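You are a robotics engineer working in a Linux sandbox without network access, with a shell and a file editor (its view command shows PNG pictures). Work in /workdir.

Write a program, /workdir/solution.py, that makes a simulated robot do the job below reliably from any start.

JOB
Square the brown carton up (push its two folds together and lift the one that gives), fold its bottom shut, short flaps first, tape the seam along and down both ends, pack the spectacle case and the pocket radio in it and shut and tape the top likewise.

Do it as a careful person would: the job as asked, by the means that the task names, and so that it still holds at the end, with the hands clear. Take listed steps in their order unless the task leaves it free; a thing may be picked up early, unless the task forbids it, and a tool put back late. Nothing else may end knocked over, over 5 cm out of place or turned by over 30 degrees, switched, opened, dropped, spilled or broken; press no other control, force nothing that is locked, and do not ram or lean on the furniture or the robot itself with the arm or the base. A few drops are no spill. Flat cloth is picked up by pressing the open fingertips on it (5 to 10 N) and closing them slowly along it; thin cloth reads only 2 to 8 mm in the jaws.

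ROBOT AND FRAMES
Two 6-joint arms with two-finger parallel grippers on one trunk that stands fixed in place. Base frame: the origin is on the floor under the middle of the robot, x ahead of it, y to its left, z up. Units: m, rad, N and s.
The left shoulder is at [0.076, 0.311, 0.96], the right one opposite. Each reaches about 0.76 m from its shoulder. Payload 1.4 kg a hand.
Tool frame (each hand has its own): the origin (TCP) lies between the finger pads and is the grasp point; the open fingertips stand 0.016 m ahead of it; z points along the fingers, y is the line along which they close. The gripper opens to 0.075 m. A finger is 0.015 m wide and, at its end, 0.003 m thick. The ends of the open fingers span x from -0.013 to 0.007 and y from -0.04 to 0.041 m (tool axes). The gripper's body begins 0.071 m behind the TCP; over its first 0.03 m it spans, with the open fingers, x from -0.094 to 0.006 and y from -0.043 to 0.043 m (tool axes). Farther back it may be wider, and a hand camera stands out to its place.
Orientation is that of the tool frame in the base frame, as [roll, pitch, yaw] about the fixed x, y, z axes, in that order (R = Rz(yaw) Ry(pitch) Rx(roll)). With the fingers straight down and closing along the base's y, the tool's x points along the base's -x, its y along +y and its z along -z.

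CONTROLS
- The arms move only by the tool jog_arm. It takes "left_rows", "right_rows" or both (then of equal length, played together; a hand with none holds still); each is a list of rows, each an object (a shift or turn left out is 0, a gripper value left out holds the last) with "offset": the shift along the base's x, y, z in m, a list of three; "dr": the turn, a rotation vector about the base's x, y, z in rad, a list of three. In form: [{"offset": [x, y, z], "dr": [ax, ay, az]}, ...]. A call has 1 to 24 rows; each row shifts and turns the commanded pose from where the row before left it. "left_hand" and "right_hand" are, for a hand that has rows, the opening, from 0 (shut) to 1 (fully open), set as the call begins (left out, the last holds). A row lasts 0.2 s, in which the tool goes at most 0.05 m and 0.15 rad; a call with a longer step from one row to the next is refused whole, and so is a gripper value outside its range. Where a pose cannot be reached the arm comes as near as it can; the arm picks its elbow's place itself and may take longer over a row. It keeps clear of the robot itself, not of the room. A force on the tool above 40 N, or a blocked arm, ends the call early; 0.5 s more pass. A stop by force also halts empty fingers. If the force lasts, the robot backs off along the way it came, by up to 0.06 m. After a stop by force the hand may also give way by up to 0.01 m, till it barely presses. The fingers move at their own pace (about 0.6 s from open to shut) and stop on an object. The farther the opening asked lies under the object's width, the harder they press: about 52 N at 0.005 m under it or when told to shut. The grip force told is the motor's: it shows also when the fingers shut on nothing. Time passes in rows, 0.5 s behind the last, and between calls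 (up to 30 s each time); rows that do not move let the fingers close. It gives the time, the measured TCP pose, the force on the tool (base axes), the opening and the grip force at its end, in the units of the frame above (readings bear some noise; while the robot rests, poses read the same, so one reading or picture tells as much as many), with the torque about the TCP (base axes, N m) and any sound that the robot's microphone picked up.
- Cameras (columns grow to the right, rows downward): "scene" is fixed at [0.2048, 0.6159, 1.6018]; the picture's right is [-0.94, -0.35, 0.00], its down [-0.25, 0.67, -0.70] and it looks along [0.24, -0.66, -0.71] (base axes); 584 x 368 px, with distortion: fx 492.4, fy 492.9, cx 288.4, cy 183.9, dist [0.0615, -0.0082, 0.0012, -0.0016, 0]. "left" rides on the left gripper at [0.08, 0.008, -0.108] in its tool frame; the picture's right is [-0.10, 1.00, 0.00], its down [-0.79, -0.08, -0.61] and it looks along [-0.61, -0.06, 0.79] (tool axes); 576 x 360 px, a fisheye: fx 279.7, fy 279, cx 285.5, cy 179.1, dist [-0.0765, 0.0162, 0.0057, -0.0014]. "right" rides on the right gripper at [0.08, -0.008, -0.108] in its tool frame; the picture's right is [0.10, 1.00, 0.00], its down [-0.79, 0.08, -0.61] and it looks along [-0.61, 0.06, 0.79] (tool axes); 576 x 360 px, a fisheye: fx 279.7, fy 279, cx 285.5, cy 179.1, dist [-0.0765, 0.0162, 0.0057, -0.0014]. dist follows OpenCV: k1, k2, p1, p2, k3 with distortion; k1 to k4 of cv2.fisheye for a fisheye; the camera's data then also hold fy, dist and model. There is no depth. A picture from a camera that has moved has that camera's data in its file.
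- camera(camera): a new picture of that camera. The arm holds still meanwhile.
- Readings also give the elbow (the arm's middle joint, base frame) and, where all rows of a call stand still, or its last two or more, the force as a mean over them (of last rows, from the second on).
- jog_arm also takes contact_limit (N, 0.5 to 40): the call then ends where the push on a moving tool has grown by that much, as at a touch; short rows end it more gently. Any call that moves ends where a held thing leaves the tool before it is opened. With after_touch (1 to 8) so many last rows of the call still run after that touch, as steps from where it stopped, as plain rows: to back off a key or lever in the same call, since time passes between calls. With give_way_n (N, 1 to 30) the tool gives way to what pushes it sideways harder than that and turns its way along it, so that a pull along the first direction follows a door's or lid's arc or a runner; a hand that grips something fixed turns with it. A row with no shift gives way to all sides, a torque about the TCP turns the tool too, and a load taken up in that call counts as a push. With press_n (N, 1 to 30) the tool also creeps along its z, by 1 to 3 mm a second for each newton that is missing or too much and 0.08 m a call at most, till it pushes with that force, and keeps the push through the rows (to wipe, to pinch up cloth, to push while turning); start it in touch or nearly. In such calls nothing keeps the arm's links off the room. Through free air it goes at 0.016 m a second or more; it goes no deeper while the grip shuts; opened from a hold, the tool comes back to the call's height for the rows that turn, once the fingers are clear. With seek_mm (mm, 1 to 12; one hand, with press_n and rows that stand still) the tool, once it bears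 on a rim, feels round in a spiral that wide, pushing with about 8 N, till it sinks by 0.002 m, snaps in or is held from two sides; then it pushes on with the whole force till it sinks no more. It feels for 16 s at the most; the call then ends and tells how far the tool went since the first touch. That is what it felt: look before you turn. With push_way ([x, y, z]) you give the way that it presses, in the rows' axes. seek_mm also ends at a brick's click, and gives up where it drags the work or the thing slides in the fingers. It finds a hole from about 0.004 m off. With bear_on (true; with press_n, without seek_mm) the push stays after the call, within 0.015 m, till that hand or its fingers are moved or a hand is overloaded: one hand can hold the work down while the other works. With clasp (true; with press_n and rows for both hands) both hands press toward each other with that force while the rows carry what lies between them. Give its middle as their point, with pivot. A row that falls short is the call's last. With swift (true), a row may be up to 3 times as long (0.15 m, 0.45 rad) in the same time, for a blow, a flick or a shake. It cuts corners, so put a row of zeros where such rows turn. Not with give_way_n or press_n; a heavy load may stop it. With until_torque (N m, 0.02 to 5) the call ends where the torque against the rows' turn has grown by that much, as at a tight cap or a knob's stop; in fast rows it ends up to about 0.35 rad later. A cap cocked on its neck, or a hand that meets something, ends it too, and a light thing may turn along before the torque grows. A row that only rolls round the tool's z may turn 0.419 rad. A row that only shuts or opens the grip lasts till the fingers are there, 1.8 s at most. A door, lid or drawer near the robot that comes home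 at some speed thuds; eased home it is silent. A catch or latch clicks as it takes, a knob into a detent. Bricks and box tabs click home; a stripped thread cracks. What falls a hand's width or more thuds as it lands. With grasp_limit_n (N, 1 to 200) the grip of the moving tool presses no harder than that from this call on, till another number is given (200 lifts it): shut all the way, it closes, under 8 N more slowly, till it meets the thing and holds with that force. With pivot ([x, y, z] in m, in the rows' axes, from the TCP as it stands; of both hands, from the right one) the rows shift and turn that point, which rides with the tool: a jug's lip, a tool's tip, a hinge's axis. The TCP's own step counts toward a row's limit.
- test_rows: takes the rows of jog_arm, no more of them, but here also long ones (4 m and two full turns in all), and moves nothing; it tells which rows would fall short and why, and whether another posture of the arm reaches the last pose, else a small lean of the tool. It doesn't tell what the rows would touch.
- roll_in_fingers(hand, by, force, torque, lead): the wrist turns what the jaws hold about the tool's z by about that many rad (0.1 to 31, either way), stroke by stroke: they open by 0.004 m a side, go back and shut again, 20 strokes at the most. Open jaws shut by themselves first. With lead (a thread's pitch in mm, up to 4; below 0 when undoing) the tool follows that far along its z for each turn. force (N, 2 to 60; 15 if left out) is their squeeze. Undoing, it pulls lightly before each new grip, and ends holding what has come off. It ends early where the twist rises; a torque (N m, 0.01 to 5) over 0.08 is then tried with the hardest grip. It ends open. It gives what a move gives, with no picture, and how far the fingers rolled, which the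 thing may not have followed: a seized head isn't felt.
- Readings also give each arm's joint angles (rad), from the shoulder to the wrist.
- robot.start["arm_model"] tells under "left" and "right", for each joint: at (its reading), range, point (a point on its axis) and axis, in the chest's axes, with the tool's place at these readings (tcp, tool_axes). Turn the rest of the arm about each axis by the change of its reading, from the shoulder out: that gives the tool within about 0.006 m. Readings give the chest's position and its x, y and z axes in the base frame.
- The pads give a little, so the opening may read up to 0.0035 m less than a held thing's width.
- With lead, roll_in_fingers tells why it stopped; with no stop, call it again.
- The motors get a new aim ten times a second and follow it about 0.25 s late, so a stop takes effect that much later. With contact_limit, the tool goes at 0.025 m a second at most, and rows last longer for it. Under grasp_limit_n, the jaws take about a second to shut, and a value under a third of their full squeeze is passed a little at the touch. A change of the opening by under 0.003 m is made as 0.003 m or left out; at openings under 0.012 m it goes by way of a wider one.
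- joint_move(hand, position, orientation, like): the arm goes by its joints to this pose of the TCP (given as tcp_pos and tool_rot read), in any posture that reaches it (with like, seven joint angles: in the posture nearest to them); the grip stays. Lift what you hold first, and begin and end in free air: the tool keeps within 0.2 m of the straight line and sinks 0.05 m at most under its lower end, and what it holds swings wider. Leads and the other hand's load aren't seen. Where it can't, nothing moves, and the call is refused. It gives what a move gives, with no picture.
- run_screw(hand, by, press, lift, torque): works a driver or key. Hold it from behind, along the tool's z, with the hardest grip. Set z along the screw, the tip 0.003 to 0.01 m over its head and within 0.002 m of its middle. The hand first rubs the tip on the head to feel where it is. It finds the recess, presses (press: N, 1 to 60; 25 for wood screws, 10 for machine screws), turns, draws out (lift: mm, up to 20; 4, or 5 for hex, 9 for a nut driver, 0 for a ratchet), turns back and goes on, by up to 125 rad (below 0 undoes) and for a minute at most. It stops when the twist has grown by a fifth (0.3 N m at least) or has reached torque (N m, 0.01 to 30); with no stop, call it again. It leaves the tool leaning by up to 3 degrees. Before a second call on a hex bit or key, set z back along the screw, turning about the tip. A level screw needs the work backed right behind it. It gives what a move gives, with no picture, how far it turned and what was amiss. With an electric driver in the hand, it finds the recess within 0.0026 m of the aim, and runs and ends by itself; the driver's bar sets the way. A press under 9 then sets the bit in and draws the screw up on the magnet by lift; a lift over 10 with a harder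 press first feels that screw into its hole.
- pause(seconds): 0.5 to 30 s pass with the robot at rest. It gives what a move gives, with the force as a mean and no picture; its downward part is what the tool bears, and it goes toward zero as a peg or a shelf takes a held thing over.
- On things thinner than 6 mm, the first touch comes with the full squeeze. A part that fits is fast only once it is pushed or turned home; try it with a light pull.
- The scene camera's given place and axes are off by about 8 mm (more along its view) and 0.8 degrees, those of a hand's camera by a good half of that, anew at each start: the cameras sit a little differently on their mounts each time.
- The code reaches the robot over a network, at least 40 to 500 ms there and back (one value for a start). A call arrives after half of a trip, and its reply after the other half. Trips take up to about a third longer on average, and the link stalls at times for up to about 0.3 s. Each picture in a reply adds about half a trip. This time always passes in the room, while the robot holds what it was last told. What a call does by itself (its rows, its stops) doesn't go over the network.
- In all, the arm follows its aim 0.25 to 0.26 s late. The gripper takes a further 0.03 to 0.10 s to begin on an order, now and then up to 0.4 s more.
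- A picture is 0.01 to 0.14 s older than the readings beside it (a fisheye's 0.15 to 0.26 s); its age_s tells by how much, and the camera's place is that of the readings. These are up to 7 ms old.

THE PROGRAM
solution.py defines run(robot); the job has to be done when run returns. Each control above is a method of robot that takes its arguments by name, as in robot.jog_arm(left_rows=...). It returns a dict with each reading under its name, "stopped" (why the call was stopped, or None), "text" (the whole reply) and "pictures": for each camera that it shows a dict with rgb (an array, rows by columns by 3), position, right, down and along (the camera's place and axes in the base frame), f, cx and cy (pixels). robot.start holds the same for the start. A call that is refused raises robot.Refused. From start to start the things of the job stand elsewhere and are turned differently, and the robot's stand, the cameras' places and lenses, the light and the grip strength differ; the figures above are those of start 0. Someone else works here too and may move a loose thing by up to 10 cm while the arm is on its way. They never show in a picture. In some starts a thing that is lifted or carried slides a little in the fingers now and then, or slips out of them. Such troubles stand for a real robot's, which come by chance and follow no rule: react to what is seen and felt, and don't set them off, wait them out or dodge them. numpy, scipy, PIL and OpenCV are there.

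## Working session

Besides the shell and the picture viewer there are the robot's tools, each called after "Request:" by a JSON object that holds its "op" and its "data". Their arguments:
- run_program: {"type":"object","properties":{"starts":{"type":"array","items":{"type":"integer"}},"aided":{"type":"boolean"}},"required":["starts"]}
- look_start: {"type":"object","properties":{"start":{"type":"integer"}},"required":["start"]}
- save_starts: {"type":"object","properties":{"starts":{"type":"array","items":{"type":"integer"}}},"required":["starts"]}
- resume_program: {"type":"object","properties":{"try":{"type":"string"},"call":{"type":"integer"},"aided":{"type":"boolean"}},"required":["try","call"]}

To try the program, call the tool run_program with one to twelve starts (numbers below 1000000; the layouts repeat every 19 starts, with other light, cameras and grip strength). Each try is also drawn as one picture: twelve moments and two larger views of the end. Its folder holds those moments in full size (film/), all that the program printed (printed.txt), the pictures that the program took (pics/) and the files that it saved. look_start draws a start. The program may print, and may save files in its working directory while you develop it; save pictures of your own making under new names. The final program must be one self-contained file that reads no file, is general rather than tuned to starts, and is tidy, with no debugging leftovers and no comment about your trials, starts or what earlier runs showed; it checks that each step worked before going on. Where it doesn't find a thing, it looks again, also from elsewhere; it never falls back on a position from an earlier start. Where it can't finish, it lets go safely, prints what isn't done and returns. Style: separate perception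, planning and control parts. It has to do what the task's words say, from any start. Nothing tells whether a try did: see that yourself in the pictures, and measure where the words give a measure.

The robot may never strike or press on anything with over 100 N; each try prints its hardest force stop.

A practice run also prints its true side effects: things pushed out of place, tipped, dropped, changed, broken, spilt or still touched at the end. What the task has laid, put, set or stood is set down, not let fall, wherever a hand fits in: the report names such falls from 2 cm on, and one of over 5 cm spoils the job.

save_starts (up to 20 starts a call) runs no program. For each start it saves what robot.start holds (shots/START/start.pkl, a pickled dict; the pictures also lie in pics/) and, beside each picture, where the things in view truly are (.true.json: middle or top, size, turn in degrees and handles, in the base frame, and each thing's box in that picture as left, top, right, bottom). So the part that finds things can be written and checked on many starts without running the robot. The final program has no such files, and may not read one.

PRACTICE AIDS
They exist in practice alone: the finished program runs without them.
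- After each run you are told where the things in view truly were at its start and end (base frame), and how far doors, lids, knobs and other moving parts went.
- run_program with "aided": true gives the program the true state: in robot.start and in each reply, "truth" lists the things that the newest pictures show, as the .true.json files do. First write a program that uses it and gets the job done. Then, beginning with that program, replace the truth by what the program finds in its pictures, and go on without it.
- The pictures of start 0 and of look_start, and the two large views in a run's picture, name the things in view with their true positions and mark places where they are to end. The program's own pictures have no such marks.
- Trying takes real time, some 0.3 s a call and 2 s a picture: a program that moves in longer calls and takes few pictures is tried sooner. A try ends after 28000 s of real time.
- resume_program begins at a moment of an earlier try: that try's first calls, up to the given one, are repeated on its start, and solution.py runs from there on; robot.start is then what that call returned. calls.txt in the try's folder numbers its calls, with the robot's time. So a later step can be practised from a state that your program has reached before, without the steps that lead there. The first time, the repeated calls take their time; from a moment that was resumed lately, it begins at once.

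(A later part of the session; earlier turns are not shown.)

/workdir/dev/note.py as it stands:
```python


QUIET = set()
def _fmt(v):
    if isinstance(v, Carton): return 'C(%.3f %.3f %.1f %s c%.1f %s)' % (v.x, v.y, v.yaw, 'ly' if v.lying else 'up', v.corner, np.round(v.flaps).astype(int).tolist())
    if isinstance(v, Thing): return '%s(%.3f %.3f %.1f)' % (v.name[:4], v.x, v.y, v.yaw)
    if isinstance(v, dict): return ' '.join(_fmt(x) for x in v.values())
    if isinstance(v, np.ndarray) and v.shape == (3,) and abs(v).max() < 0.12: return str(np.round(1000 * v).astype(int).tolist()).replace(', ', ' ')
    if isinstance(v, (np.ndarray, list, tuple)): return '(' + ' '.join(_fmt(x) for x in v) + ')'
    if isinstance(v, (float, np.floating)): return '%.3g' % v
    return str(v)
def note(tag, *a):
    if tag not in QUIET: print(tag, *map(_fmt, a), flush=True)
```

```bash
cd /workdir; sed -n 1,270p dev/src/7_*
```

```text
# ======================================================================================================================
# Skills
# ======================================================================================================================
class Worker:
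    """The single things that the robot can do at this table. Each looks before it touches and checks what came of it."""

    def __init__(self, robot):
        self.world, self.arms = World(), Arms(robot, Calibration())
        self.eyes = Eyes(self.arms, self.world)
        self.holding, self.taken = {}, {}

    # ---------------------------------------------------------------------------------------------- going and looking
    def go(self, aims, gap=None, boxes=None):
        """Takes the hands to their aims, first the one whose aim is freer of the other arm."""
        def freedom(hand):
            spheres = ARMS[hand].spheres(ARMS[hand].solve(*aims[hand].pose())[0], self.arms.shape(hand))
            return room(spheres, [], self.arms.spheres(OTHER[hand]))[spheres[:, 2] > TABLE + 0.06].min()

        for hand in sorted(aims, key=freedom, reverse=True):
            self.arms.travel(hand, aims[hand], boxes or self.world.obstacles(), gap)

    def survey(self):
        unseen = [span((0.2, -0.9, 0.7), (1.2, 0.6, 0.81)), span((0.57, -0.9, 0.7), (1.2, 0.6, 1.01))]
        views = []
        for eyes, targets in ((((0.27, 0.15, 1.15), (0.27, -0.42, 1.15)), (0.03, -0.4)),
                              (((0.33, 0.0, 1.1), (0.35, -0.6, 1.1)), (0.12, -0.55)),
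                              (((0.35, 0.33, 1.1), (0.3, -0.22, 1.12)), (0.22, -0.22))):
            for hand, eye, y in zip(HANDS, eyes, targets):
                aim = viewpoint(hand, np.array([0.5, y, TABLE]), np.array(eye), unseen, self.arms.spheres(OTHER[hand]))
                self.go({hand: aim}, OPEN, unseen)
            views += self.eyes.shoot() if views else self.eyes.first_views()
            if self.eyes.survey(views):
                return
        raise Trouble('not all things of the job were found')

    def lookout(self, hand, thing, offset, boxes=()):
        """An aim from which the hand's camera sees a thing; the offset is ahead, outward and up from it."""
        eye = thing.centre + np.multiply(offset, [1, -SIDES[hand], 1])
        return viewpoint(hand, thing.centre, eye, [*self.world.obstacles(), *thing.hull(), *boxes],
                         self.arms.spheres(OTHER[hand]))

    def stand_by(self, hand, carton):
        """Takes an idle hand to where it sees the carton and leaves room round it and above it."""
        kept_free = Box(carton.place + TABLE * UP, yawed(carton.yaw), np.array([0.17, 0.17, 0.42]))
        self.go({hand: self.lookout(hand, carton, (-0.13, 0.32, 0.22), [kept_free])})

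    def inspect(self, name):
        """Finds a thing anew, with the free hands' cameras taken to one pair of good viewpoints after another."""
        thing = self.world.things[name]
        free = [hand for hand in HANDS if hand not in self.holding and not self.arms.load[hand]]
        for offset in ((-0.17, 0.2, 0.24), (-0.05, 0.24, 0.2), (-0.2, 0.13, 0.32)):
            for hand in free:
                if abs(thing.y - ARMS[hand].base[1]) < 0.65:
                    self.go({hand: self.lookout(hand, thing, offset)})
            if self.eyes.locate(name, self.eyes.shoot()):
                return
        raise Trouble(f'the {name} is not to be seen as it should be')

    def check(self, name):
        """Finds a thing anew, from where the cameras are if that will do. Gives it."""
        if not self.eyes.locate(name, self.eyes.shoot()):
            self.inspect(name)
        return self.world.things[name]

    def approach(self, name, plan, gap):
        """Takes the hands to the first aims of a plan for a thing, anew if the thing proves to be elsewhere.

        The plan gives those aims and the rest of itself; this gives that rest.
        """
        confirmed = None
        for _ in range(5):
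            thing = self.world.things[name]
            aims, rest = plan(thing)
            self.go(aims, gap)
            if self.holding or self.eyes.locate(name, self.eyes.shoot()) or thing is confirmed:
                if thing.apart(self.world.things[name]) < 0.02:
                    return rest
            else:
                self.inspect(name)
                confirmed = self.world.things[name]
        raise Trouble(f'the {name} does not stay where it is')

    def recover(self):
        """Frees the hands after something has gone wrong. A thing that is still in the fingers stays there."""
        arms, world = self.arms, self.world
        self.holding.clear()
        arms.wait(1)
        for hand in HANDS:
            grasp = arms.load[hand]
            if grasp and abs(arms.gap(hand) - grasp.kind.width) > 0.006:
                held, arms.load[hand] = arms.held(hand), None
                world.put(grasp.kind(*held.centre[:2], bearing(held.axes[:, 0])))
            arms.aim[hand], arms.bias[hand] = Aim(*arms.pose(hand), at=ZERO), np.zeros(6)
        arms.send({hand: [arms.aim[hand]] for hand in HANDS}, 0.01)
        boxes = [box for thing in world.things.values() for box in thing.parts()]
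        for hand in HANDS:
            if not arms.load[hand] and arms.gap(hand) > 0.001:
                arms.grip(hand, min(arms.gap(hand) + 0.015, OPEN), grasp_limit_n=200)
            if room(arms.spheres(hand), world.obstacles()).min() < 0.025:
                shift = way_out(hand, *arms.pose(hand), arms.shape(hand), boxes, arms.spheres(OTHER[hand]))
                arms.send({hand: [arms.aim[hand].moved(shift)]}, 0.012)

    # ---------------------------------------------------------------------------------------------------- squaring up
    def drag(self, target):
        """Slides the flat carton to a place under two fingertips."""
        def spot(hand, carton):
            return carton.place + {'left': -0.145, 'right': 0.12}[hand] * carton.along + (TABLE + 3 * CARD) * UP

        def plan(carton):
            boxes = self.world.surroundings()
            axes = {hand: attitude(hand, [spot(hand, carton) + 0.05 * UP, spot(hand, carton), spot(hand, target)],
                                   [0, 0, 1], [boxes] * 3, tilt=30)[0] for hand in HANDS}
            return {hand: Aim(spot(hand, carton) + 0.05 * UP, axes[hand](0)) for hand in HANDS}, axes

        def aims_at(share, up=0.0, force=6.0):
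            there = carton.toward(target, share)
            return {hand: Aim(spot(hand, there) + up * UP, axes[hand](share), -force * UP).bearable(hand, 0.055)
                    for hand in HANDS}

        axes = self.approach(Carton.name, plan, 0.0)
        carton = self.world.carton
        self.arms.reach(aims_at(0, 0.015, 0), within=0.005)
        self.arms.sweep(aims_at, [0, 0], 0.012)
        shares = [*np.linspace(0, 1, 2 + int(carton.apart(target) / 0.02)), 1]
        for first, last in zip(shares, shares[1:]):
            self.arms.track(aims_at, np.linspace(first, last, 4)[1:], feel=UP)
        self.arms.sweep(lambda up: aims_at(1, up, 0), [0, 0.05])
        self.world.put(carton.toward(target, 1))

    def prise(self, push, attitude):
        """Pushes the flat carton's folds together till the right one lifts, and lets it sink back as far as it will."""
        def plan(carton):
            squaring = Squaring(carton, attitude)
            return {'left': squaring.backing(0, 0, 0.04), 'right': squaring.prising(0, 0.032, 0.04)}, None

        def beside(off, force=0.0):
            return {'left': squaring.backing(0, force=0.5 * force * along - 6 * UP),
                    'right': squaring.prising(0, off, 0, -force * along - 3 * UP)}

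        def pushing(corner):
            force = np.interp(corner, [12, 25, 45], [push, 11, 6])
            way = unit(squaring.left_fold + 0.08 * along - squaring.right_fold(corner))
            return {'left': squaring.backing(corner, force=0.9 * force * along - 6 * UP),
                    'right': squaring.prising(corner, force=force * way)}

        def easing(corner):
            return {'left': squaring.backing(30, force=2 * along - 3 * UP),
                    'right': squaring.prising(corner, 0.004 + 0.02 * (45 - corner) / 30)}

        self.approach(Carton.name, plan, 0.0)
        squaring, along = Squaring(self.world.carton, attitude), self.world.carton.along
        self.world.put(squaring.raised(11), squaring.raised(2), squaring.raised(30))
        self.arms.reach({hand: aim.moved(0.012 * UP) for hand, aim in beside(0.032).items()})
        self.arms.sweep(beside, [0.032], 0.006)
        self.arms.sweep(lambda force: beside(0, force), [6], 0.008)
        self.arms.sweep(pushing, [2], 0.01)
        self.arms.sweep(pushing, np.linspace(2, 14, 8))
        self.arms.sweep(pushing, np.linspace(16, 45, 14))
        self.arms.sweep(easing, np.linspace(42, 14, 8))
        self.arms.send({'left': [squaring.backing(20, 0.004, 0.006), squaring.backing(20, 0.015, 0.04)],
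                        'right': [squaring.prising(14, 0.035), squaring.prising(14, 0.035, 0.04)]})

    def erect(self, seconds):
        """Raises the walls past square and holds them there, so that they spring back to square."""
        def plan(carton):
            squaring = Squaring(carton)
            return {'left': squaring.backing(carton.corner, 0, 0.04),
                    'right': squaring.ramping(carton.corner, 0.042, 0.01)}, None

        def raising(corner):
            push = np.interp(corner, [12, 45, 90, 110, 125], [8, 4, 3, 1, 0])
            down = np.interp(corner, [12, 30, 70, 90, 125], [0, 1, 3, 4, 5])
            return {'left': squaring.backing(corner, force=0.8 * push * along - np.interp(corner, [45, 90], [6, 3]) * UP),
                    'right': squaring.ramping(corner, force=-push * along - down * UP)}

        self.approach(Carton.name, plan, 0.0)
        corner, along, squaring = self.world.carton.corner, self.world.carton.along, Squaring(self.world.carton)
        self.world.put(*map(squaring.raised, (106, 80, 55, 30, 11)))
        self.arms.reach({'left': squaring.backing(corner, 0, 0.012), 'right': squaring.ramping(corner, 0.032)})
        self.arms.send({'left': [squaring.backing(corner, force=-6 * UP)], 'right': [squaring.ramping(corner, 0.005)]}, 0.006)
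        self.arms.sweep(raising, [corner], 0.01)
        self.arms.sweep(raising, np.linspace(corner, 106, 2 + int((106 - corner) / 4)))
        self.arms.send({'left': [squaring.backing(90, 0.008, 0.005), squaring.backing(90, 0.025, 0.035)]})
        self.go({'left': self.lookout('left', squaring.raised(135), (-0.15, 0.26, 0.24))},
                boxes=self.world.surroundings() + self.world.carton.parts())
        self.arms.send({'right': [raising(corner)['right'] for corner in np.linspace(108, 140, 11)]})
        self.arms.wait(seconds)
        self.arms.send({'right': [squaring.ramping(corner, force=-UP) for corner in np.linspace(135, 110, 6)]
                        + [squaring.ramping(110 - back, 0.0007 * back, 0.0007 * back) for back in range(4, 41, 5)]})
        self.world.put(*map(squaring.raised, (88, 60, 30, 11)))

    def feel_card(self, hand):
        if not 0.001 < self.arms.gap(hand) < 2 * CARD:
            raise Trouble('the flap is not between the fingers')

    def upend(self, target):
        """Stands the lying carton up at a place, with its near mouth on top."""
        def plan(carton):
            upending = Upending(carton, target).choose_pinch(self.world.surroundings())
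            return {'left': upending.astride(0.06)}, upending.pinch

        self.stand_by('right', min(self.world.carton, target, key=lambda carton: carton.y))
        arms, pinch = self.arms, self.approach(Carton.name, plan, Upending.GAP)
        upending = Upending(self.world.carton, target, pinch)
        arms.reach({'left': upending.astride(0.04)}, within=0.005)
        arms.send({'left': [upending.astride(0), upending.aim(0).moved(0.008 * UP, 0.4 * UP)]}, 0.012)
        arms.grip('left', 0.0, 7, grasp_limit_n=30)
        note('upend', 0, arms.gap('left'))
        self.feel_card('left')
        self.world.put(target, upending.carton, replace(target, lying=True))
        for first in np.arange(0.04, 1, 0.12):
            errors = arms.track(lambda share: {'left': upending.aim(share, force=0.7 * (share < 0.95) * UP)},
                                np.linspace(first, first + 0.12, 5)[1:])
            note('upend', first + 0.12, arms.gap('left'), errors)
        arms.grip('left', 0.03, grasp_limit_n=200)
        arms.send({'left': [upending.aim(1, back) for back in (0.01, 0.06)]})

    # ------------------------------------------------------------------------------ moving the carton between two tips
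    def clasp(self, way, outcome, stops, force, spin=ZERO):
        """Takes the carton between two fingertips on its end walls and moves them along a way.

        For a carton and a share of the move, `way` gives the point between the tips, their yaw and the carton's boxes.
        For a carton, `outcome` gives what it should be after the move.
        """
        def spot(hand, carton, share, half):
            middle, yaw, _ = way(carton, share)
            return middle + SIDES[hand] * half * heading(yaw)

        def plan(carton):
            shares, offs = (0, 0, 0.25, 0.5, 0.75, 1, 1), (0.035, 0.005, 0.005, 0.005, 0.005, 0.005, 0.035)
            scenes = [way(carton, share)[2] + self.world.surroundings() for share in shares]
            points = {hand: [spot(hand, carton, share, END + off) for share, off in zip(shares, offs)] for hand in HANDS}
            axes = {hand: attitude(hand, points[hand], shares, scenes, spin=spin)[0] for hand in HANDS}
            return {hand: Aim(points[hand][0], axes[hand](0)) for hand in HANDS}, axes

        def aims_at(share, off=0.0):
            along = heading(way(carton, share)[1])
            return {hand: Aim(spot(hand, carton, share, half + off), axes[hand](share), -side * force * along * (off == 0),
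                              tip_toward(axes[hand](share), -side * along)) for hand, side in SIDES.items()}

        axes = self.approach(Carton.name, plan, 0.0)
        carton, half, reached = self.world.carton, END, 0
        self.world.put(outcome(carton), carton)
        self.arms.reach(aims_at(0, 0.02), within=0.01)
        self.arms.reach(aims_at(0, 0.007), within=0.004)
        for share in [0, 0, *stops]:
            errors = self.arms.sweep(aims_at, np.linspace(reached, share, 4)[1:])
            along, reached = heading(way(carton, share)[1]), share
            wider = (errors['right'] - errors['left']) @ along / 2
            half += wider
            note('clasp', share, half, errors['left'], errors['right'])
            if abs(half - END) > 0.012:
                raise Trouble('the carton is not between the fingertips')
            for hand, side in SIDES.items():
                self.arms.learn(hand, side * wider * along)
        self.arms.sweep(lambda off: aims_at(1, off), [1e-4, 0.015, 0.035])

    def shift(self, target):
        """Slides the standing carton to another place."""
        def way(carton, share):
            there = carton.toward(target, share)
            return there.centre - (0.0 if carton.shut else 0.015) * UP, there.yaw, there.hull()

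        stops = np.linspace(0, 1, 2 + int(self.world.carton.apart(target) / 0.025))
        self.clasp(way, lambda carton: carton.toward(target, 1), [*stops[1:], 1], 7.0 if self.world.carton.shut else 5.0)

    def tip_over(self):
        """Turns the standing carton away from the robot till it lies on a long wall.

        The hands turn with it, and keep its lower edge just off the table even if it trails them.
```

```bash
cd /workdir; sed -n 271,520p dev/src/7_*
```

```text
        """
        def way(carton, share):
            tilt = 90 * share
            axes = carton.axes @ about(0, -np.radians(tilt))
            rise = max(SIDE * sin(t) + carton.depth * cos(t) for t in (tilt, tilt * share ** 0.6)) + 0.008 * sin(2 * tilt)
            middle = carton.place + 0.04 * share * carton.across + (TABLE + rise) * UP
            return middle - 0.025 * axes[:, 1], carton.yaw, [Box(middle, axes, np.array([END, SIDE, carton.depth]))]

        def outcome(carton):
            return Carton(*(carton.place + 0.04 * carton.across)[:2], carton.yaw, shut=True)

        self.clasp(way, outcome, [0.06, *np.linspace(0, 1, 9)[1:], 1], 12.0, -np.pi / 2 * self.world.carton.along)

    # -------------------------------------------------------------------------------------------------------- folding
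    def fold(self, *choices):
        """Of several choices of strokes for the hands, makes the easiest; the fingertips stay on the flaps."""
        def plan(carton):
            others = {OTHER[hand]: self.arms.spheres(hand) for hand in self.holding}
            strokes, axes = easiest_strokes(carton, choices, self.world.surroundings(), others)
            return {hand: Aim(strokes[hand].touch(carton, 0, 0.025)[0], axes[hand](0)) for hand in strokes}, (strokes, axes)

        def aim(hand, bend, off=0.0):
            point, normal = strokes[hand].touch(carton, bend, off)
            turn = axes[hand](bend / full_bend(carton, {hand: strokes[hand]}))
            return Aim(point, turn, strokes[hand].force(carton, bend) * (off == 0), tip_toward(turn, -normal))

        strokes, axes = self.approach(Carton.name, plan, 0.0)
        carton = self.world.carton
        full = full_bend(carton, strokes)
        self.arms.reach({hand: aim(hand, 0, 0.012) for hand in strokes}, within=0.004)
        bends = [0, *np.linspace(0, full, 2 + int(full / 11)), full + 2]
        for first, last in zip(bends, bends[1:]):
            errors = self.arms.sweep(lambda bend: {hand: aim(hand, bend) for hand in strokes}, np.linspace(first, last, 4)[1:])
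            for hand, stroke in strokes.items():
                self.arms.learn(hand, errors[hand] * UP * stroke.holds(carton, last))
                reached = min(last, full_bend(carton, {hand: stroke}))
                back = [aim(hand, bend, 0.001).moved(0.012 * UP) for bend in np.linspace(reached, reached / 3, 10)]
                rise = (carton.centre[2] + 0.142 - back[-1].point[2]) * UP - 0.025 * back[-1].axes[:, 2] * [1, 1, 0]
                self.holding[hand] = back + [back[-1].moved(rise)]
            lag = max(errors[hand] @ stroke.touch(carton, last)[1] for hand, stroke in strokes.items())
            note('fold', last, lag * 1000, *errors.values(), *(self.arms.reading[hand + '_force'] for hand in strokes))
            if lag > 0.015:
                raise Trouble('a flap does not fold')
        self.world.put(carton.folded({stroke.wall: stroke.angle for stroke in strokes.values()}))

    def crease(self, wall):
        """Bends a long flap in so far that it stays over the short flaps' edges."""
        def plan(carton):
            creasing = Creasing(carton, wall).choose_slant(self.world.surroundings(), self.arms.spheres('right'))
            return {'left': creasing.aim(carton.flaps[wall], 0.06)}, creasing.slant

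        arms, slant = self.arms, self.approach(Carton.name, plan, Creasing.GAP)
        creasing, start = Creasing(self.world.carton, wall, slant), self.world.carton.flaps[wall]
        arms.reach({'left': creasing.aim(start, 0.045)}, within=0.004)
        arms.reach({'left': creasing.aim(start)}, 0.012, 0.004)
        arms.grip('left', 0.0, 7, grasp_limit_n=40)
        note('crease', 0, arms.gap('left'))
        self.feel_card('left')
        angles = np.linspace(start, Creasing.DEEPEST, 7)
        for first, last in zip(angles, [*angles[1:], angles[-1]]):
            errors = arms.track(lambda angle: {'left': creasing.aim(angle, force=-3 * cos(angle) * UP)},
                                np.linspace(first, last, 4)[1:])
            lag = np.degrees(norm(turn_between(arms.pose('left')[1], creasing.aim(last).axes)))
            note('crease', last, arms.gap('left'), errors, lag, arms.reading['left_force'])
        arms.wait(4)
        note('peek', 'creased')
        arms.sweep(lambda angle: {'left': creasing.aim(angle)}, np.linspace(Creasing.DEEPEST, Creasing.RESTING, 6))
        arms.grip('left', 0.02, grasp_limit_n=200)
        arms.send({'left': [creasing.aim(Creasing.RESTING, back) for back in (0.01, 0.06)]})
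        self.world.put(self.world.carton.folded({wall: Creasing.RESTING}))

    def let_go(self, *hands):
        """Takes the hands off what they hold, back the way they came."""
        self.arms.send({hand: self.holding.pop(hand) for hand in hands})

    # ------------------------------------------------------------------------------------------- taking and laying down
    def take(self, hand, grasp, squeeze, rise):
        """Grips a thing and lifts it."""
        def plan(thing):
            skewed = grasp.skewed(hand, thing, self.world.surroundings(thing.name))[0]
            return {hand: skewed.on(thing, 0.08)}, skewed

        kind = grasp.kind
        skewed, thing = self.approach(kind.name, plan, grasp.opening), self.world.things[kind.name]
        self.arms.reach({hand: skewed.on(thing, 0.04)})
        self.arms.reach({hand: skewed.on(thing)}, 0.012, 0.004)
        self.arms.grip(hand, 0.0, 8, grasp_limit_n=squeeze)
        note('gap', self.arms.gap(hand))
        if abs(self.arms.gap(hand) - kind.width) > 0.006:
            raise Trouble(f'the {kind.name} is not in the fingers as it should be')
        self.arms.load[hand], self.taken[hand] = grasp, thing
        del self.world.things[kind.name]
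        self.arms.track(lambda up: {hand: skewed.on(thing, up)}, [0, 0.015, 0.03], 0.01)
        self.arms.send({hand: [skewed.on(thing, rise)]})
        return thing

    def lay(self, hand, thing, grasp):
        """Lowers the thing in the hand on to its place from a little above that, and opens the fingers."""
        self.arms.reach({hand: grasp.on(thing, 0.015)}, 0.012, 0.004)
        self.arms.send({hand: [grasp.on(thing), grasp.on(thing, 0, -thing.WEIGHT * UP)]}, 0.005)
        self.arms.load[hand] = None
        self.arms.send({hand: [grasp.on(thing, -0.002)]}, 0.005)
        self.arms.grip(hand, thing.width + (0.03 if isinstance(thing, Gun) else 0.01))
        self.world.put(thing)
        self.arms.send({hand: [grasp.on(thing, 0.01), grasp.on(thing, 0.08)]}, 0.015)

    def lay_back(self, hand):
        """Lays the thing in the hand down where it was taken."""
        thing = self.taken[hand]
        grasp = self.arms.load[hand].skewed(hand, thing, self.world.surroundings())[0]
        self.go({hand: grasp.on(thing, 0.08)})
        self.lay(hand, thing, grasp)

    def move_gun(self, plan, *places):
        """Carries the tape gun low over the table, in a grasp that also suits these places, to where a plan has it."""
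        if self.arms.load['right']:
            self.lay_back('right')
        carrying = carrying_for([self.world.things[Gun.name], *places], self.world)
        gun = self.take('right', carrying, 200, 0.03)
        target, start = plan(gun, carrying), self.arms.aim['right']
        skew = turn_between(carrying.on(gun).axes, start.axes)

        def aims_at(share):
            tcp, axes = carrying.on(gun.toward(target, share), 0.03).pose()
            return {'right': Aim(tcp, turned(skew * (1 - share)) @ axes, at=ZERO)}

        self.arms.track(aims_at, np.linspace(0, 1, 9))
        self.lay('right', target, carrying)
        if self.check(Gun.name).apart(target) > 0.03:
            raise Trouble('the tape gun does not lie where it should')

    def pack(self, name):
        if self.arms.load['left']:
            self.lay_back('left')
        self.stand_by('right', self.world.carton)
        packing = packing_for(self.world.things[name], self.world)
        grasp = packing.grasp
        self.take('left', grasp, 25, 0.08)
        self.approach(Carton.name, lambda carton: ({'left': grasp.on(packing.way(carton)[0])}, None), None)
        over, within, there = packing.way(self.world.carton)
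        for aim in (grasp.on(over), grasp.on(within), grasp.on(there, 0.055)):
            self.arms.reach({'left': aim}, within=0.004)
        self.lay('left', there, grasp)
        self.arms.send({'left': [grasp.on(within), grasp.on(over)]})
        del self.world.things[name]

    # --------------------------------------------------------------------------------------------------------- taping
    def sight_gun(self):
        """Holds the tape gun beyond the carton's right end and looks how it sits in the fingers."""
        carton = self.world.carton
        self.go({'right': Seam(carton, self.arms.load['right']).rolling(0.19, 0.05, 80)})
        for back, aside, up in ((0.08, 0.0, 0.2), (0.05, -0.08, 0.16), (0.12, 0.05, 0.25)):
            eye = carton.top - back * carton.along + aside * carton.across + up * UP
            target = carton.top + 0.17 * carton.along + 0.1 * UP
            self.go({'left': viewpoint('left', target, eye, self.world.obstacles(), self.arms.spheres('right'))}, OPEN)
            if self.eyes.locate_load('right', self.eyes.shoot(('left', 'scene'))):
                return
        raise Trouble('the tape gun is not to be seen in the fingers')

    def press_shut(self):
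        """Presses both long flaps down with the left hand's open fingers, and keeps them there."""
        self.approach(Carton.name, lambda carton: ({'left': Seam(carton).pressing(0.075)}, None), 0.05)
        arms, carton, seam = self.arms, self.world.carton, Seam(self.world.carton)
        arms.reach({'left': seam.pressing(0.055)})
        for up, force in ((0.04, 1), (0.025, 5), (0.007, 8)):
            arms.send({'left': [seam.pressing(up, -force * UP)] * 2}, 0.01)
        error = arms.send({'left': [seam.pressing(0.003, 1.5 * seam.along - 11 * UP).bearable('left', 0.095)]})['left']
        note('pressing', error @ seam.carton.axes)
        self.holding['left'] = [seam.pressing(0, -4 * UP), seam.pressing(0.02), seam.pressing(0.03).moved(-0.04 * seam.along)]
        self.world.put(carton.folded(dict.fromkeys(range(4), 90)), carton)
        if abs(error[2]) > 0.012:
            raise Trouble('the long flaps do not shut')

    def start_tape(self, roller):
        """Sticks the tape low on the right end wall, and draws it up and over the edge."""
        along, wall, over, low = roller.seam.along, Seam.WALL, Seam.OVER, Seam.LOW
        roller.roll((0.18, 0.03, 80), (0.17, -0.02, 80), step=0.02)
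        for push in (4.5, 5.5, 6.5):
            roller.roll_each([(place, low, 80) for place in (0.155, 0.145, 0.135)], step=0.02)
            sounds = roller.roll_each([(wall, low, 80, -force) for force in (2, 3.5, push)], feel=along, step=0.007)
            sounds += roller.roll_each([(wall, up, 80, -push, 1) for up in (-0.035, -0.022)], feel=along)
            if 'rip' in sounds and 'snap' not in sounds:
                break
            roller.roll((wall, -0.022, 80), (0.155, -0.022, 80))
        else:
            raise Trouble('the tape does not stick')
        sounds = roller.roll((wall, -0.01, 80, -4.5, 1), feel=along)
        sounds += roller.roll((wall, -0.005, 80, -2, 1), (wall, 0.004, 80, -1, 1), (0.119, over, 80, -1, 0),
                              (0.105, over, 80, -1, -2), (0.1, over, 80, -1, -4), feel=UP)
        return sounds + roller.roll_each([(place, over, 79, -1, -6) for place in (0.085, 0.07)], feel=UP)

    def run_tape(self, roller):
        """Draws the tape along the seam and down the left end wall; the left hand makes way and holds from the side."""
        seam, wall, over = roller.seam, Seam.WALL, Seam.OVER
        steadying = Seam(self.world.carton, seam.grasp).steadying(self.world.surroundings())
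        self.let_go('left')
        self.go({'left': steadying.moved(seam.aside)}, 0.0)
        dips = ((0.06, 70), (0.045, 61), (0.03, 52), (0.005, 45), (-0.02, 40), (-0.045, 37), (-0.07, 35))
        sounds = roller.roll_each([(place, over, dip, -1, -7) for place, dip in dips], feel=UP)
        self.arms.reach({'left': steadying.moved(0.02 * UP)}, within=0.01)
        self.arms.send({'left': [steadying.moved(ZERO, -force * UP).bearable('left', 0.095) for force in (2, 10)]}, 0.01)
        self.holding['left'] = [steadying, steadying.moved(0.03 * UP)]
        sounds += roller.roll_each([(-0.09, over, 33, -1, -5), (-0.105, over, 31, -1, -5)], feel=UP)
        sounds += roller.roll((-0.11, over, 30, -1, -2), (-0.12, 0.011, 30, -1, -1), (-0.128, 0.002, 29, 0, -1),
                              (-0.127, -0.008, 28, 1, -1))
        pushes = ((-0.01, 3), (-0.02, 4.5), (-0.033, 4.5))
        return sounds + roller.roll_each([(-wall, up, 28, push, -1) for up, push in pushes], feel=seam.along)

    def cut_tape(self, roller):
        """Tilts the tape gun on the left end wall till its blade cuts the tape, and takes both hands off."""
        wall, low = Seam.WALL, Seam.LOW
        stations = [(low, 28, 4.5), *((low, dip, 3.5) for dip in (36, 44, 52, 58)), (low + 0.012, 60, 2), (-0.02, 62, 1)]
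        for up, dip, push in stations:
            cut = 'snap' in roller.roll((-wall, up, dip, push, -1), feel=roller.seam.along)
            if cut:
                break
        sounds = roller.roll((-wall, up, dip), (-0.15, -0.04, 56), (-0.16, 0.0, 56), (-0.16, 0.05, 56))
        self.let_go('left')
        if not cut and 'snap' not in sounds:
            raise Trouble('the tape is not cut')

    def tape(self):
        """Draws tape from the gun in the right hand up the carton's right end, along its seam and down its left end."""
        self.sight_gun()
        self.press_shut()
        roller = Roller(self.arms, Seam(self.world.carton, self.arms.load['right']))
        sounds = self.start_tape(roller) + self.run_tape(roller)
        self.cut_tape(roller)
        if 'snap' in sounds:
            raise Trouble('the tape has parted on the way')

    def check_tape(self):
        """Looks whether the flaps stay shut and tape covers the whole seam."""
        for offset in ((-0.17, 0.2, 0.24), (-0.08, 0.14, 0.3)):
            for hand in HANDS:
                self.go({hand: self.lookout(hand, self.world.carton, offset)})
            views = self.eyes.shoot()
            if self.eyes.locate(Carton.name, views):
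                seen, taped = taped_spots([self.eyes.calibration.correct(view) for view in views], self.world.carton)
                note('taped', ''.join('T' if t else 'x' if s else '.' for s, t in zip(seen, taped)))
                if min(self.world.carton.flaps[NEAR:]) > 75 and taped.sum() >= max(seen.sum() - 1, 8):
                    return
        raise Trouble('the seam is not seen to be taped')
```

```bash
cd /workdir; cat dev/lay3.py dev/off.py dev/dry.py; ls dev shots | head -100
```

```text
exec(open('/workdir/dev/off.py').read())
L=pickle.load(open('layouts.pkl','rb'))
K={'carton':lambda *a:Carton(*a,corner=2.0),'tape gun':Gun,'spectacle case':Case,'pocket radio':Radio,'tray':Tray,'leaflet':Leaflet}
def world(s):
    W=World()
    for k,v in L[s].items():
        if k=='front': W.front=v
        else: W.put(K[k](*v))
    return W
def px(p): return (int(130+ (-p[1]-0.2)*200), int(190-(p[0]-0.1)*200))
def sketch(W,label,extra=()):
    I=np.full((200,260,3),255,np.uint8); cv2.line(I,px((W.front,.5)),px((W.front,-.9)),(0,0,0)); cv2.putText(I,label,(2,12),0,.45,(0,0,0))
    for h in HANDS: cv2.circle(I,px(ARMS[h].base+[.04,0,0]),3,(0,0,255),-1)
    for t,col in [(t,(90,90,90)) for t in W.things.values()]+list(extra):
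        for b in t.hull():
            P=b.centre+np.array([[a,c,d] for a in(-1,1) for c in(-1,1) for d in (-1,1)])*b.half@b.axes.T
            cv2.polylines(I,[cv2.convexHull(np.array([px(p) for p in P]))],True,col)
    return I
def sheet(S,name,cols=5):
    S=S+[0*S[0]+255]*(-len(S)%cols); cv2.imwrite(name,np.vstack([np.hstack(S[i:i+cols]) for i in range(0,len(S),cols)]))
# offline: all src + hook helpers
import sys,glob,pickle,json,time
OFFLINE=1
for f in sorted(glob.glob('/workdir/dev/src/*.py'))+['/workdir/dev/note.py','/workdir/dev/hook.py']: exec(compile(open(f).read(),f,'exec'))
def looks(r): return pickle.load(open(glob.glob(f'/workdir/runs/{r}*/looks.pkl')[0],'rb'))
def state(r,c): return thaw(pickle.load(open(glob.glob(f'/workdir/runs/{r}*/state_{c}.pkl')[0],'rb')))
from PIL import Image
def views_of(r, look):
    """rebuild the View objects of a logged look"""
    d = glob.glob(f'/workdir/runs/{r}*/')[0]; files = sorted(glob.glob(d + 'pics/*.png'), key=lambda f: int(os.path.basename(f).split('_')[0]))
    calls = [l.split() for l in open(d + 'calls.txt') if l.strip().endswith('camera')]; calls = [int(c[0]) for c in calls]
    files = [f for f in files if int(os.path.basename(f).split('_')[0]) > 0]
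    of = dict(zip(calls[::-1], files[::-1])); cal = thaw(look['cal']); out = []
    for raw in look['views']:
        f = of[raw['call']] if raw['call'] else d + 'pics/000_%s.png' % raw['name']
        assert raw['name'] in f, (f, raw['name'], raw['call'])
        pic = dict(raw['lens'], rgb=np.array(Image.open(f).convert('RGB'))); J = {h: read_joints(raw['reading'], h) for h in HANDS}
        v = View(raw['name'], pic, J.get(raw['name']), np.vstack([ARMS[h].spheres(J[h], raw['shapes'][h]) for h in HANDS]), raw['tint']); v.raw = raw; v.file = f
        out.append(cal.correct(v))
    return out, cal
def cal_pose(cal, reading, hand):
    o, s = cal.offsets(hand); t, a = ARMS[hand].pose(read_joints(reading, hand) + o); return t + s, a
def draw(view, things, scale=2, screens=(), reach=4):
    I = cv2.resize(view.lens['rgb'][..., ::-1], None, fx=scale, fy=scale, interpolation=cv2.INTER_CUBIC)
    for th, col in zip(things, ((255, 255, 0), (255, 0, 255), (0, 255, 255))):
        B = th.parts(); m = edge_marks(B)
        for p in view.project(mark_points(B, *m[:2])):
            if abs(p).max() < 2000: cv2.circle(I, tuple(np.round(scale * (p + .5) - .5).astype(int)), 0, col)
    if things and reach:
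        for p in match_outline(view, things[0], edge_marks(core_of(things[0])), list(screens), reach).pixels: cv2.circle(I, tuple(np.round(scale * (p + .5) - .5).astype(int)), 1, (0, 255, 0))
    return I
# dry run with stub eyes: python dry.py starts...
import os,sys,glob,json,pickle,time,traceback
for f in sorted(glob.glob('/workdir/dev/src/*.py'))+['/workdir/dev/note.py']: exec(compile(open(f).read(),f,'exec'))
_rj=read_joints; exec(open('/workdir/dev/tru.py').read()); read_joints=_rj
QUIET|={'clasp','fold','roll','gap','pressing','STEP','upend','crease','peek'}
_n=note; STEP=['']
def note(tag,*a):
    if tag=='STEP': STEP[0]=a[0]
    if tag=='TROUBLE': print('TROUBLE',STEP[0][:14],[f.name for f in traceback.extract_tb(a[0].__traceback__)[2:]]); raise SystemError(str(a[0]))
    v=a[1] if tag=='attitude' else min(a[1]) if tag=='strokes' else max(a[0]) if tag=='packing for' else a[0] if a else 9
    if tag not in QUIET and isinstance(v,float) and v<float(os.environ.get("LOW",0.39)): print('['+STEP[0][:12]+']',tag,*(map(_fmt,a[:2]) if tag!='strokes' else [_fmt(v)]))
class Fake:
    Refused=KeyError
    def __init__(s,n):
        s.start=pickle.load(open(f'/workdir/shots/{n}/start.pkl','rb')); s.now=dict(s.start); s.width=0.003; s.calls=0; s.rows=0; s.pics=0
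    def jog_arm(s,**kw):
        s.now=dict(s.now); s.calls+=1
        for h in ('left','right'):
            p=np.array(s.now[h+'_tcp_pos']); R=Rotation.from_euler('xyz',s.now[h+'_tool_rot'])
            for r in kw.get(h+'_rows',[]):
                assert norm(np.array(r['offset']))<=0.05 and norm(np.array(r['dr']))<=0.15
                p=p+r['offset']; R=Rotation.from_rotvec(r['dr'])*R; s.rows+=1
            s.now[h+'_tcp_pos']=p; s.now[h+'_tool_rot']=R.as_euler('xyz')
            if h+'_hand' in kw: s.now[h+'_finger_gap']=kw[h+'_hand']*0.075 if 'grasp_limit_n' not in kw else s.width
        return s.now
    def __getattr__(s,k): return lambda **kw: s.now
LAY=pickle.load(open('/workdir/dev/layouts.pkl','rb'))
def survey_(s,views):
    for k,v in LAY[N].items():
        if k=='front': s.world.front=v
        else: s.world.put({'carton':lambda *a:Carton(*a,corner=2.0),'tape gun':Gun,'spectacle case':Case,'pocket radio':Radio,'tray':Tray,'leaflet':Leaflet}[k](*v))
    return True
def shoot_(s,names=(1,2,3)): s.arms.robot.pics+=len(names); return []
Eyes.survey=survey_; Eyes.shoot=shoot_; Eyes.first_views=shoot_; Eyes.locate_load=lambda *a: True; Worker.check_tape=lambda s: s.go({h:s.lookout(h,s.world.carton,(-.17,.2,.24)) for h in HANDS}); Worker.feel_card=lambda *a: None
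def loc_(s,n,v):
    t=s.world.things[n]
    if n=='carton' and t.lying and t.corner>86: t=replace(t,corner=90)
    s.world.put(t); return True
Eyes.locate=loc_
_roll=Roller.roll
def roll_(s,*st,**k): _roll(s,*st,**k); return 'snap' if st[0][2]==58 else 'rip'
Roller.roll=roll_
_send=Arms.send; _take=Worker.take
def send_(s,aims,step=0.02,**o):
    for h,P in aims.items():
        cmd=[s.lead(h,a) for a in P]; off=max(norm(c[0]-a.pose()[0]) for c,a in zip(cmd,P))
        m=ARMS[h].solve(*poses_of(P))[1].min(); mc=ARMS[h].solve(*map(np.array,zip(*cmd)))[1].min()
        if m<0.08 or mc<0.02 or (off>0.095 and sys._getframe(2).f_code.co_name!='prise'): print('   !!',h,'margin %.2f cmd %.2f offset %.3f'%(m,mc,off),sys._getframe(1).f_code.co_name,sys._getframe(2).f_code.co_name,sys._getframe(3).f_code.co_name)
    _send(s,aims,step,**o); s.robot.now=s.reading=dict(s.reading); keep=s.robot.now
    for h,P in aims.items():
        p,R=P[-1].pose(); keep[h+'_tcp_pos']=p; keep[h+'_tool_rot']=Rotation.from_matrix(R).as_euler('xyz')
    a,b=(s.spheres(h) for h in HANDS); d=(sphere_distance(a[:,:3],b)-a[:,3]).min()
    if d<0.025: print('   !! hands %.3f'%d,sys._getframe(2).f_code.co_name,sys._getframe(3).f_code.co_name)
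    return {h:ZERO for h in aims}
def jog_(s,**kw):
    s.calls+=1; s.now=dict(s.now)
    for h in HANDS:
        s.rows+=len(kw.get(h+'_rows',[]))
        if h+'_hand' in kw: s.now[h+'_finger_gap']=kw[h+'_hand']*0.075 if 'grasp_limit_n' not in kw else s.width
    return s.now
def take_(s,hand,grasp,*a):
    s.arms.robot.width=grasp.kind.width; r=_take(s,hand,grasp,*a); s.arms.robot.width=0.003; return r
Arms.send=send_; Worker.take=take_; Fake.jog_arm=jog_
for N in map(int,sys.argv[1:]):
    print('=====',N); F=Fake(N); t=time.time()
    try: run(F)
    except Exception as e: print('FAIL',repr(e),[f.name+':%d'%f.lineno for f in traceback.extract_tb(e.__traceback__)[2:]])
    print(F.calls,'calls',F.rows,'rows',F.pics,'pictures','%.0f s'%(time.time()-t))
dev:
build.sh
c1.py
c2.py
c3.py
c4.py
c5.py
c6.py
dry.py
dry.sh
e1.py
e10.py
e11.py
e12.py
e13.py
e14.py
e15.py
e16.py
e17.py
e18.py
e19.py
e2.py
e20.py
e21.py
e22.py
e23.py
e24.py
e25.py
e26.py
e27.py
e3.py
e4.py
e5.py
e6.py
e7.py
e8.py
e9.py
ed.py
fake.py
go.sh
h_sq.py
h_trace.py
h_x1.py
h_x2.py
hook.py
lay.py
lay2.py
lay3.py
layouts.pkl
lib0.py
lib1.py
lib2.py
lib3.py
lib4.py
lib5.py
lib6.py
mk.sh
mklay.py
mont.py
note.py
off.py
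plan.py
q1.py
q2.py
q3.py
q4.py
q5.py
q6.py
q7.py
s1.py
s2.py
s3.py
s4.py
sim.py
simr.py
src
survey.py
t0.py
t1.py
t2.py
tru.py

shots:
0
1
10
11
12
13
14
15
16
17
18
2
3
4
5
6
7
```

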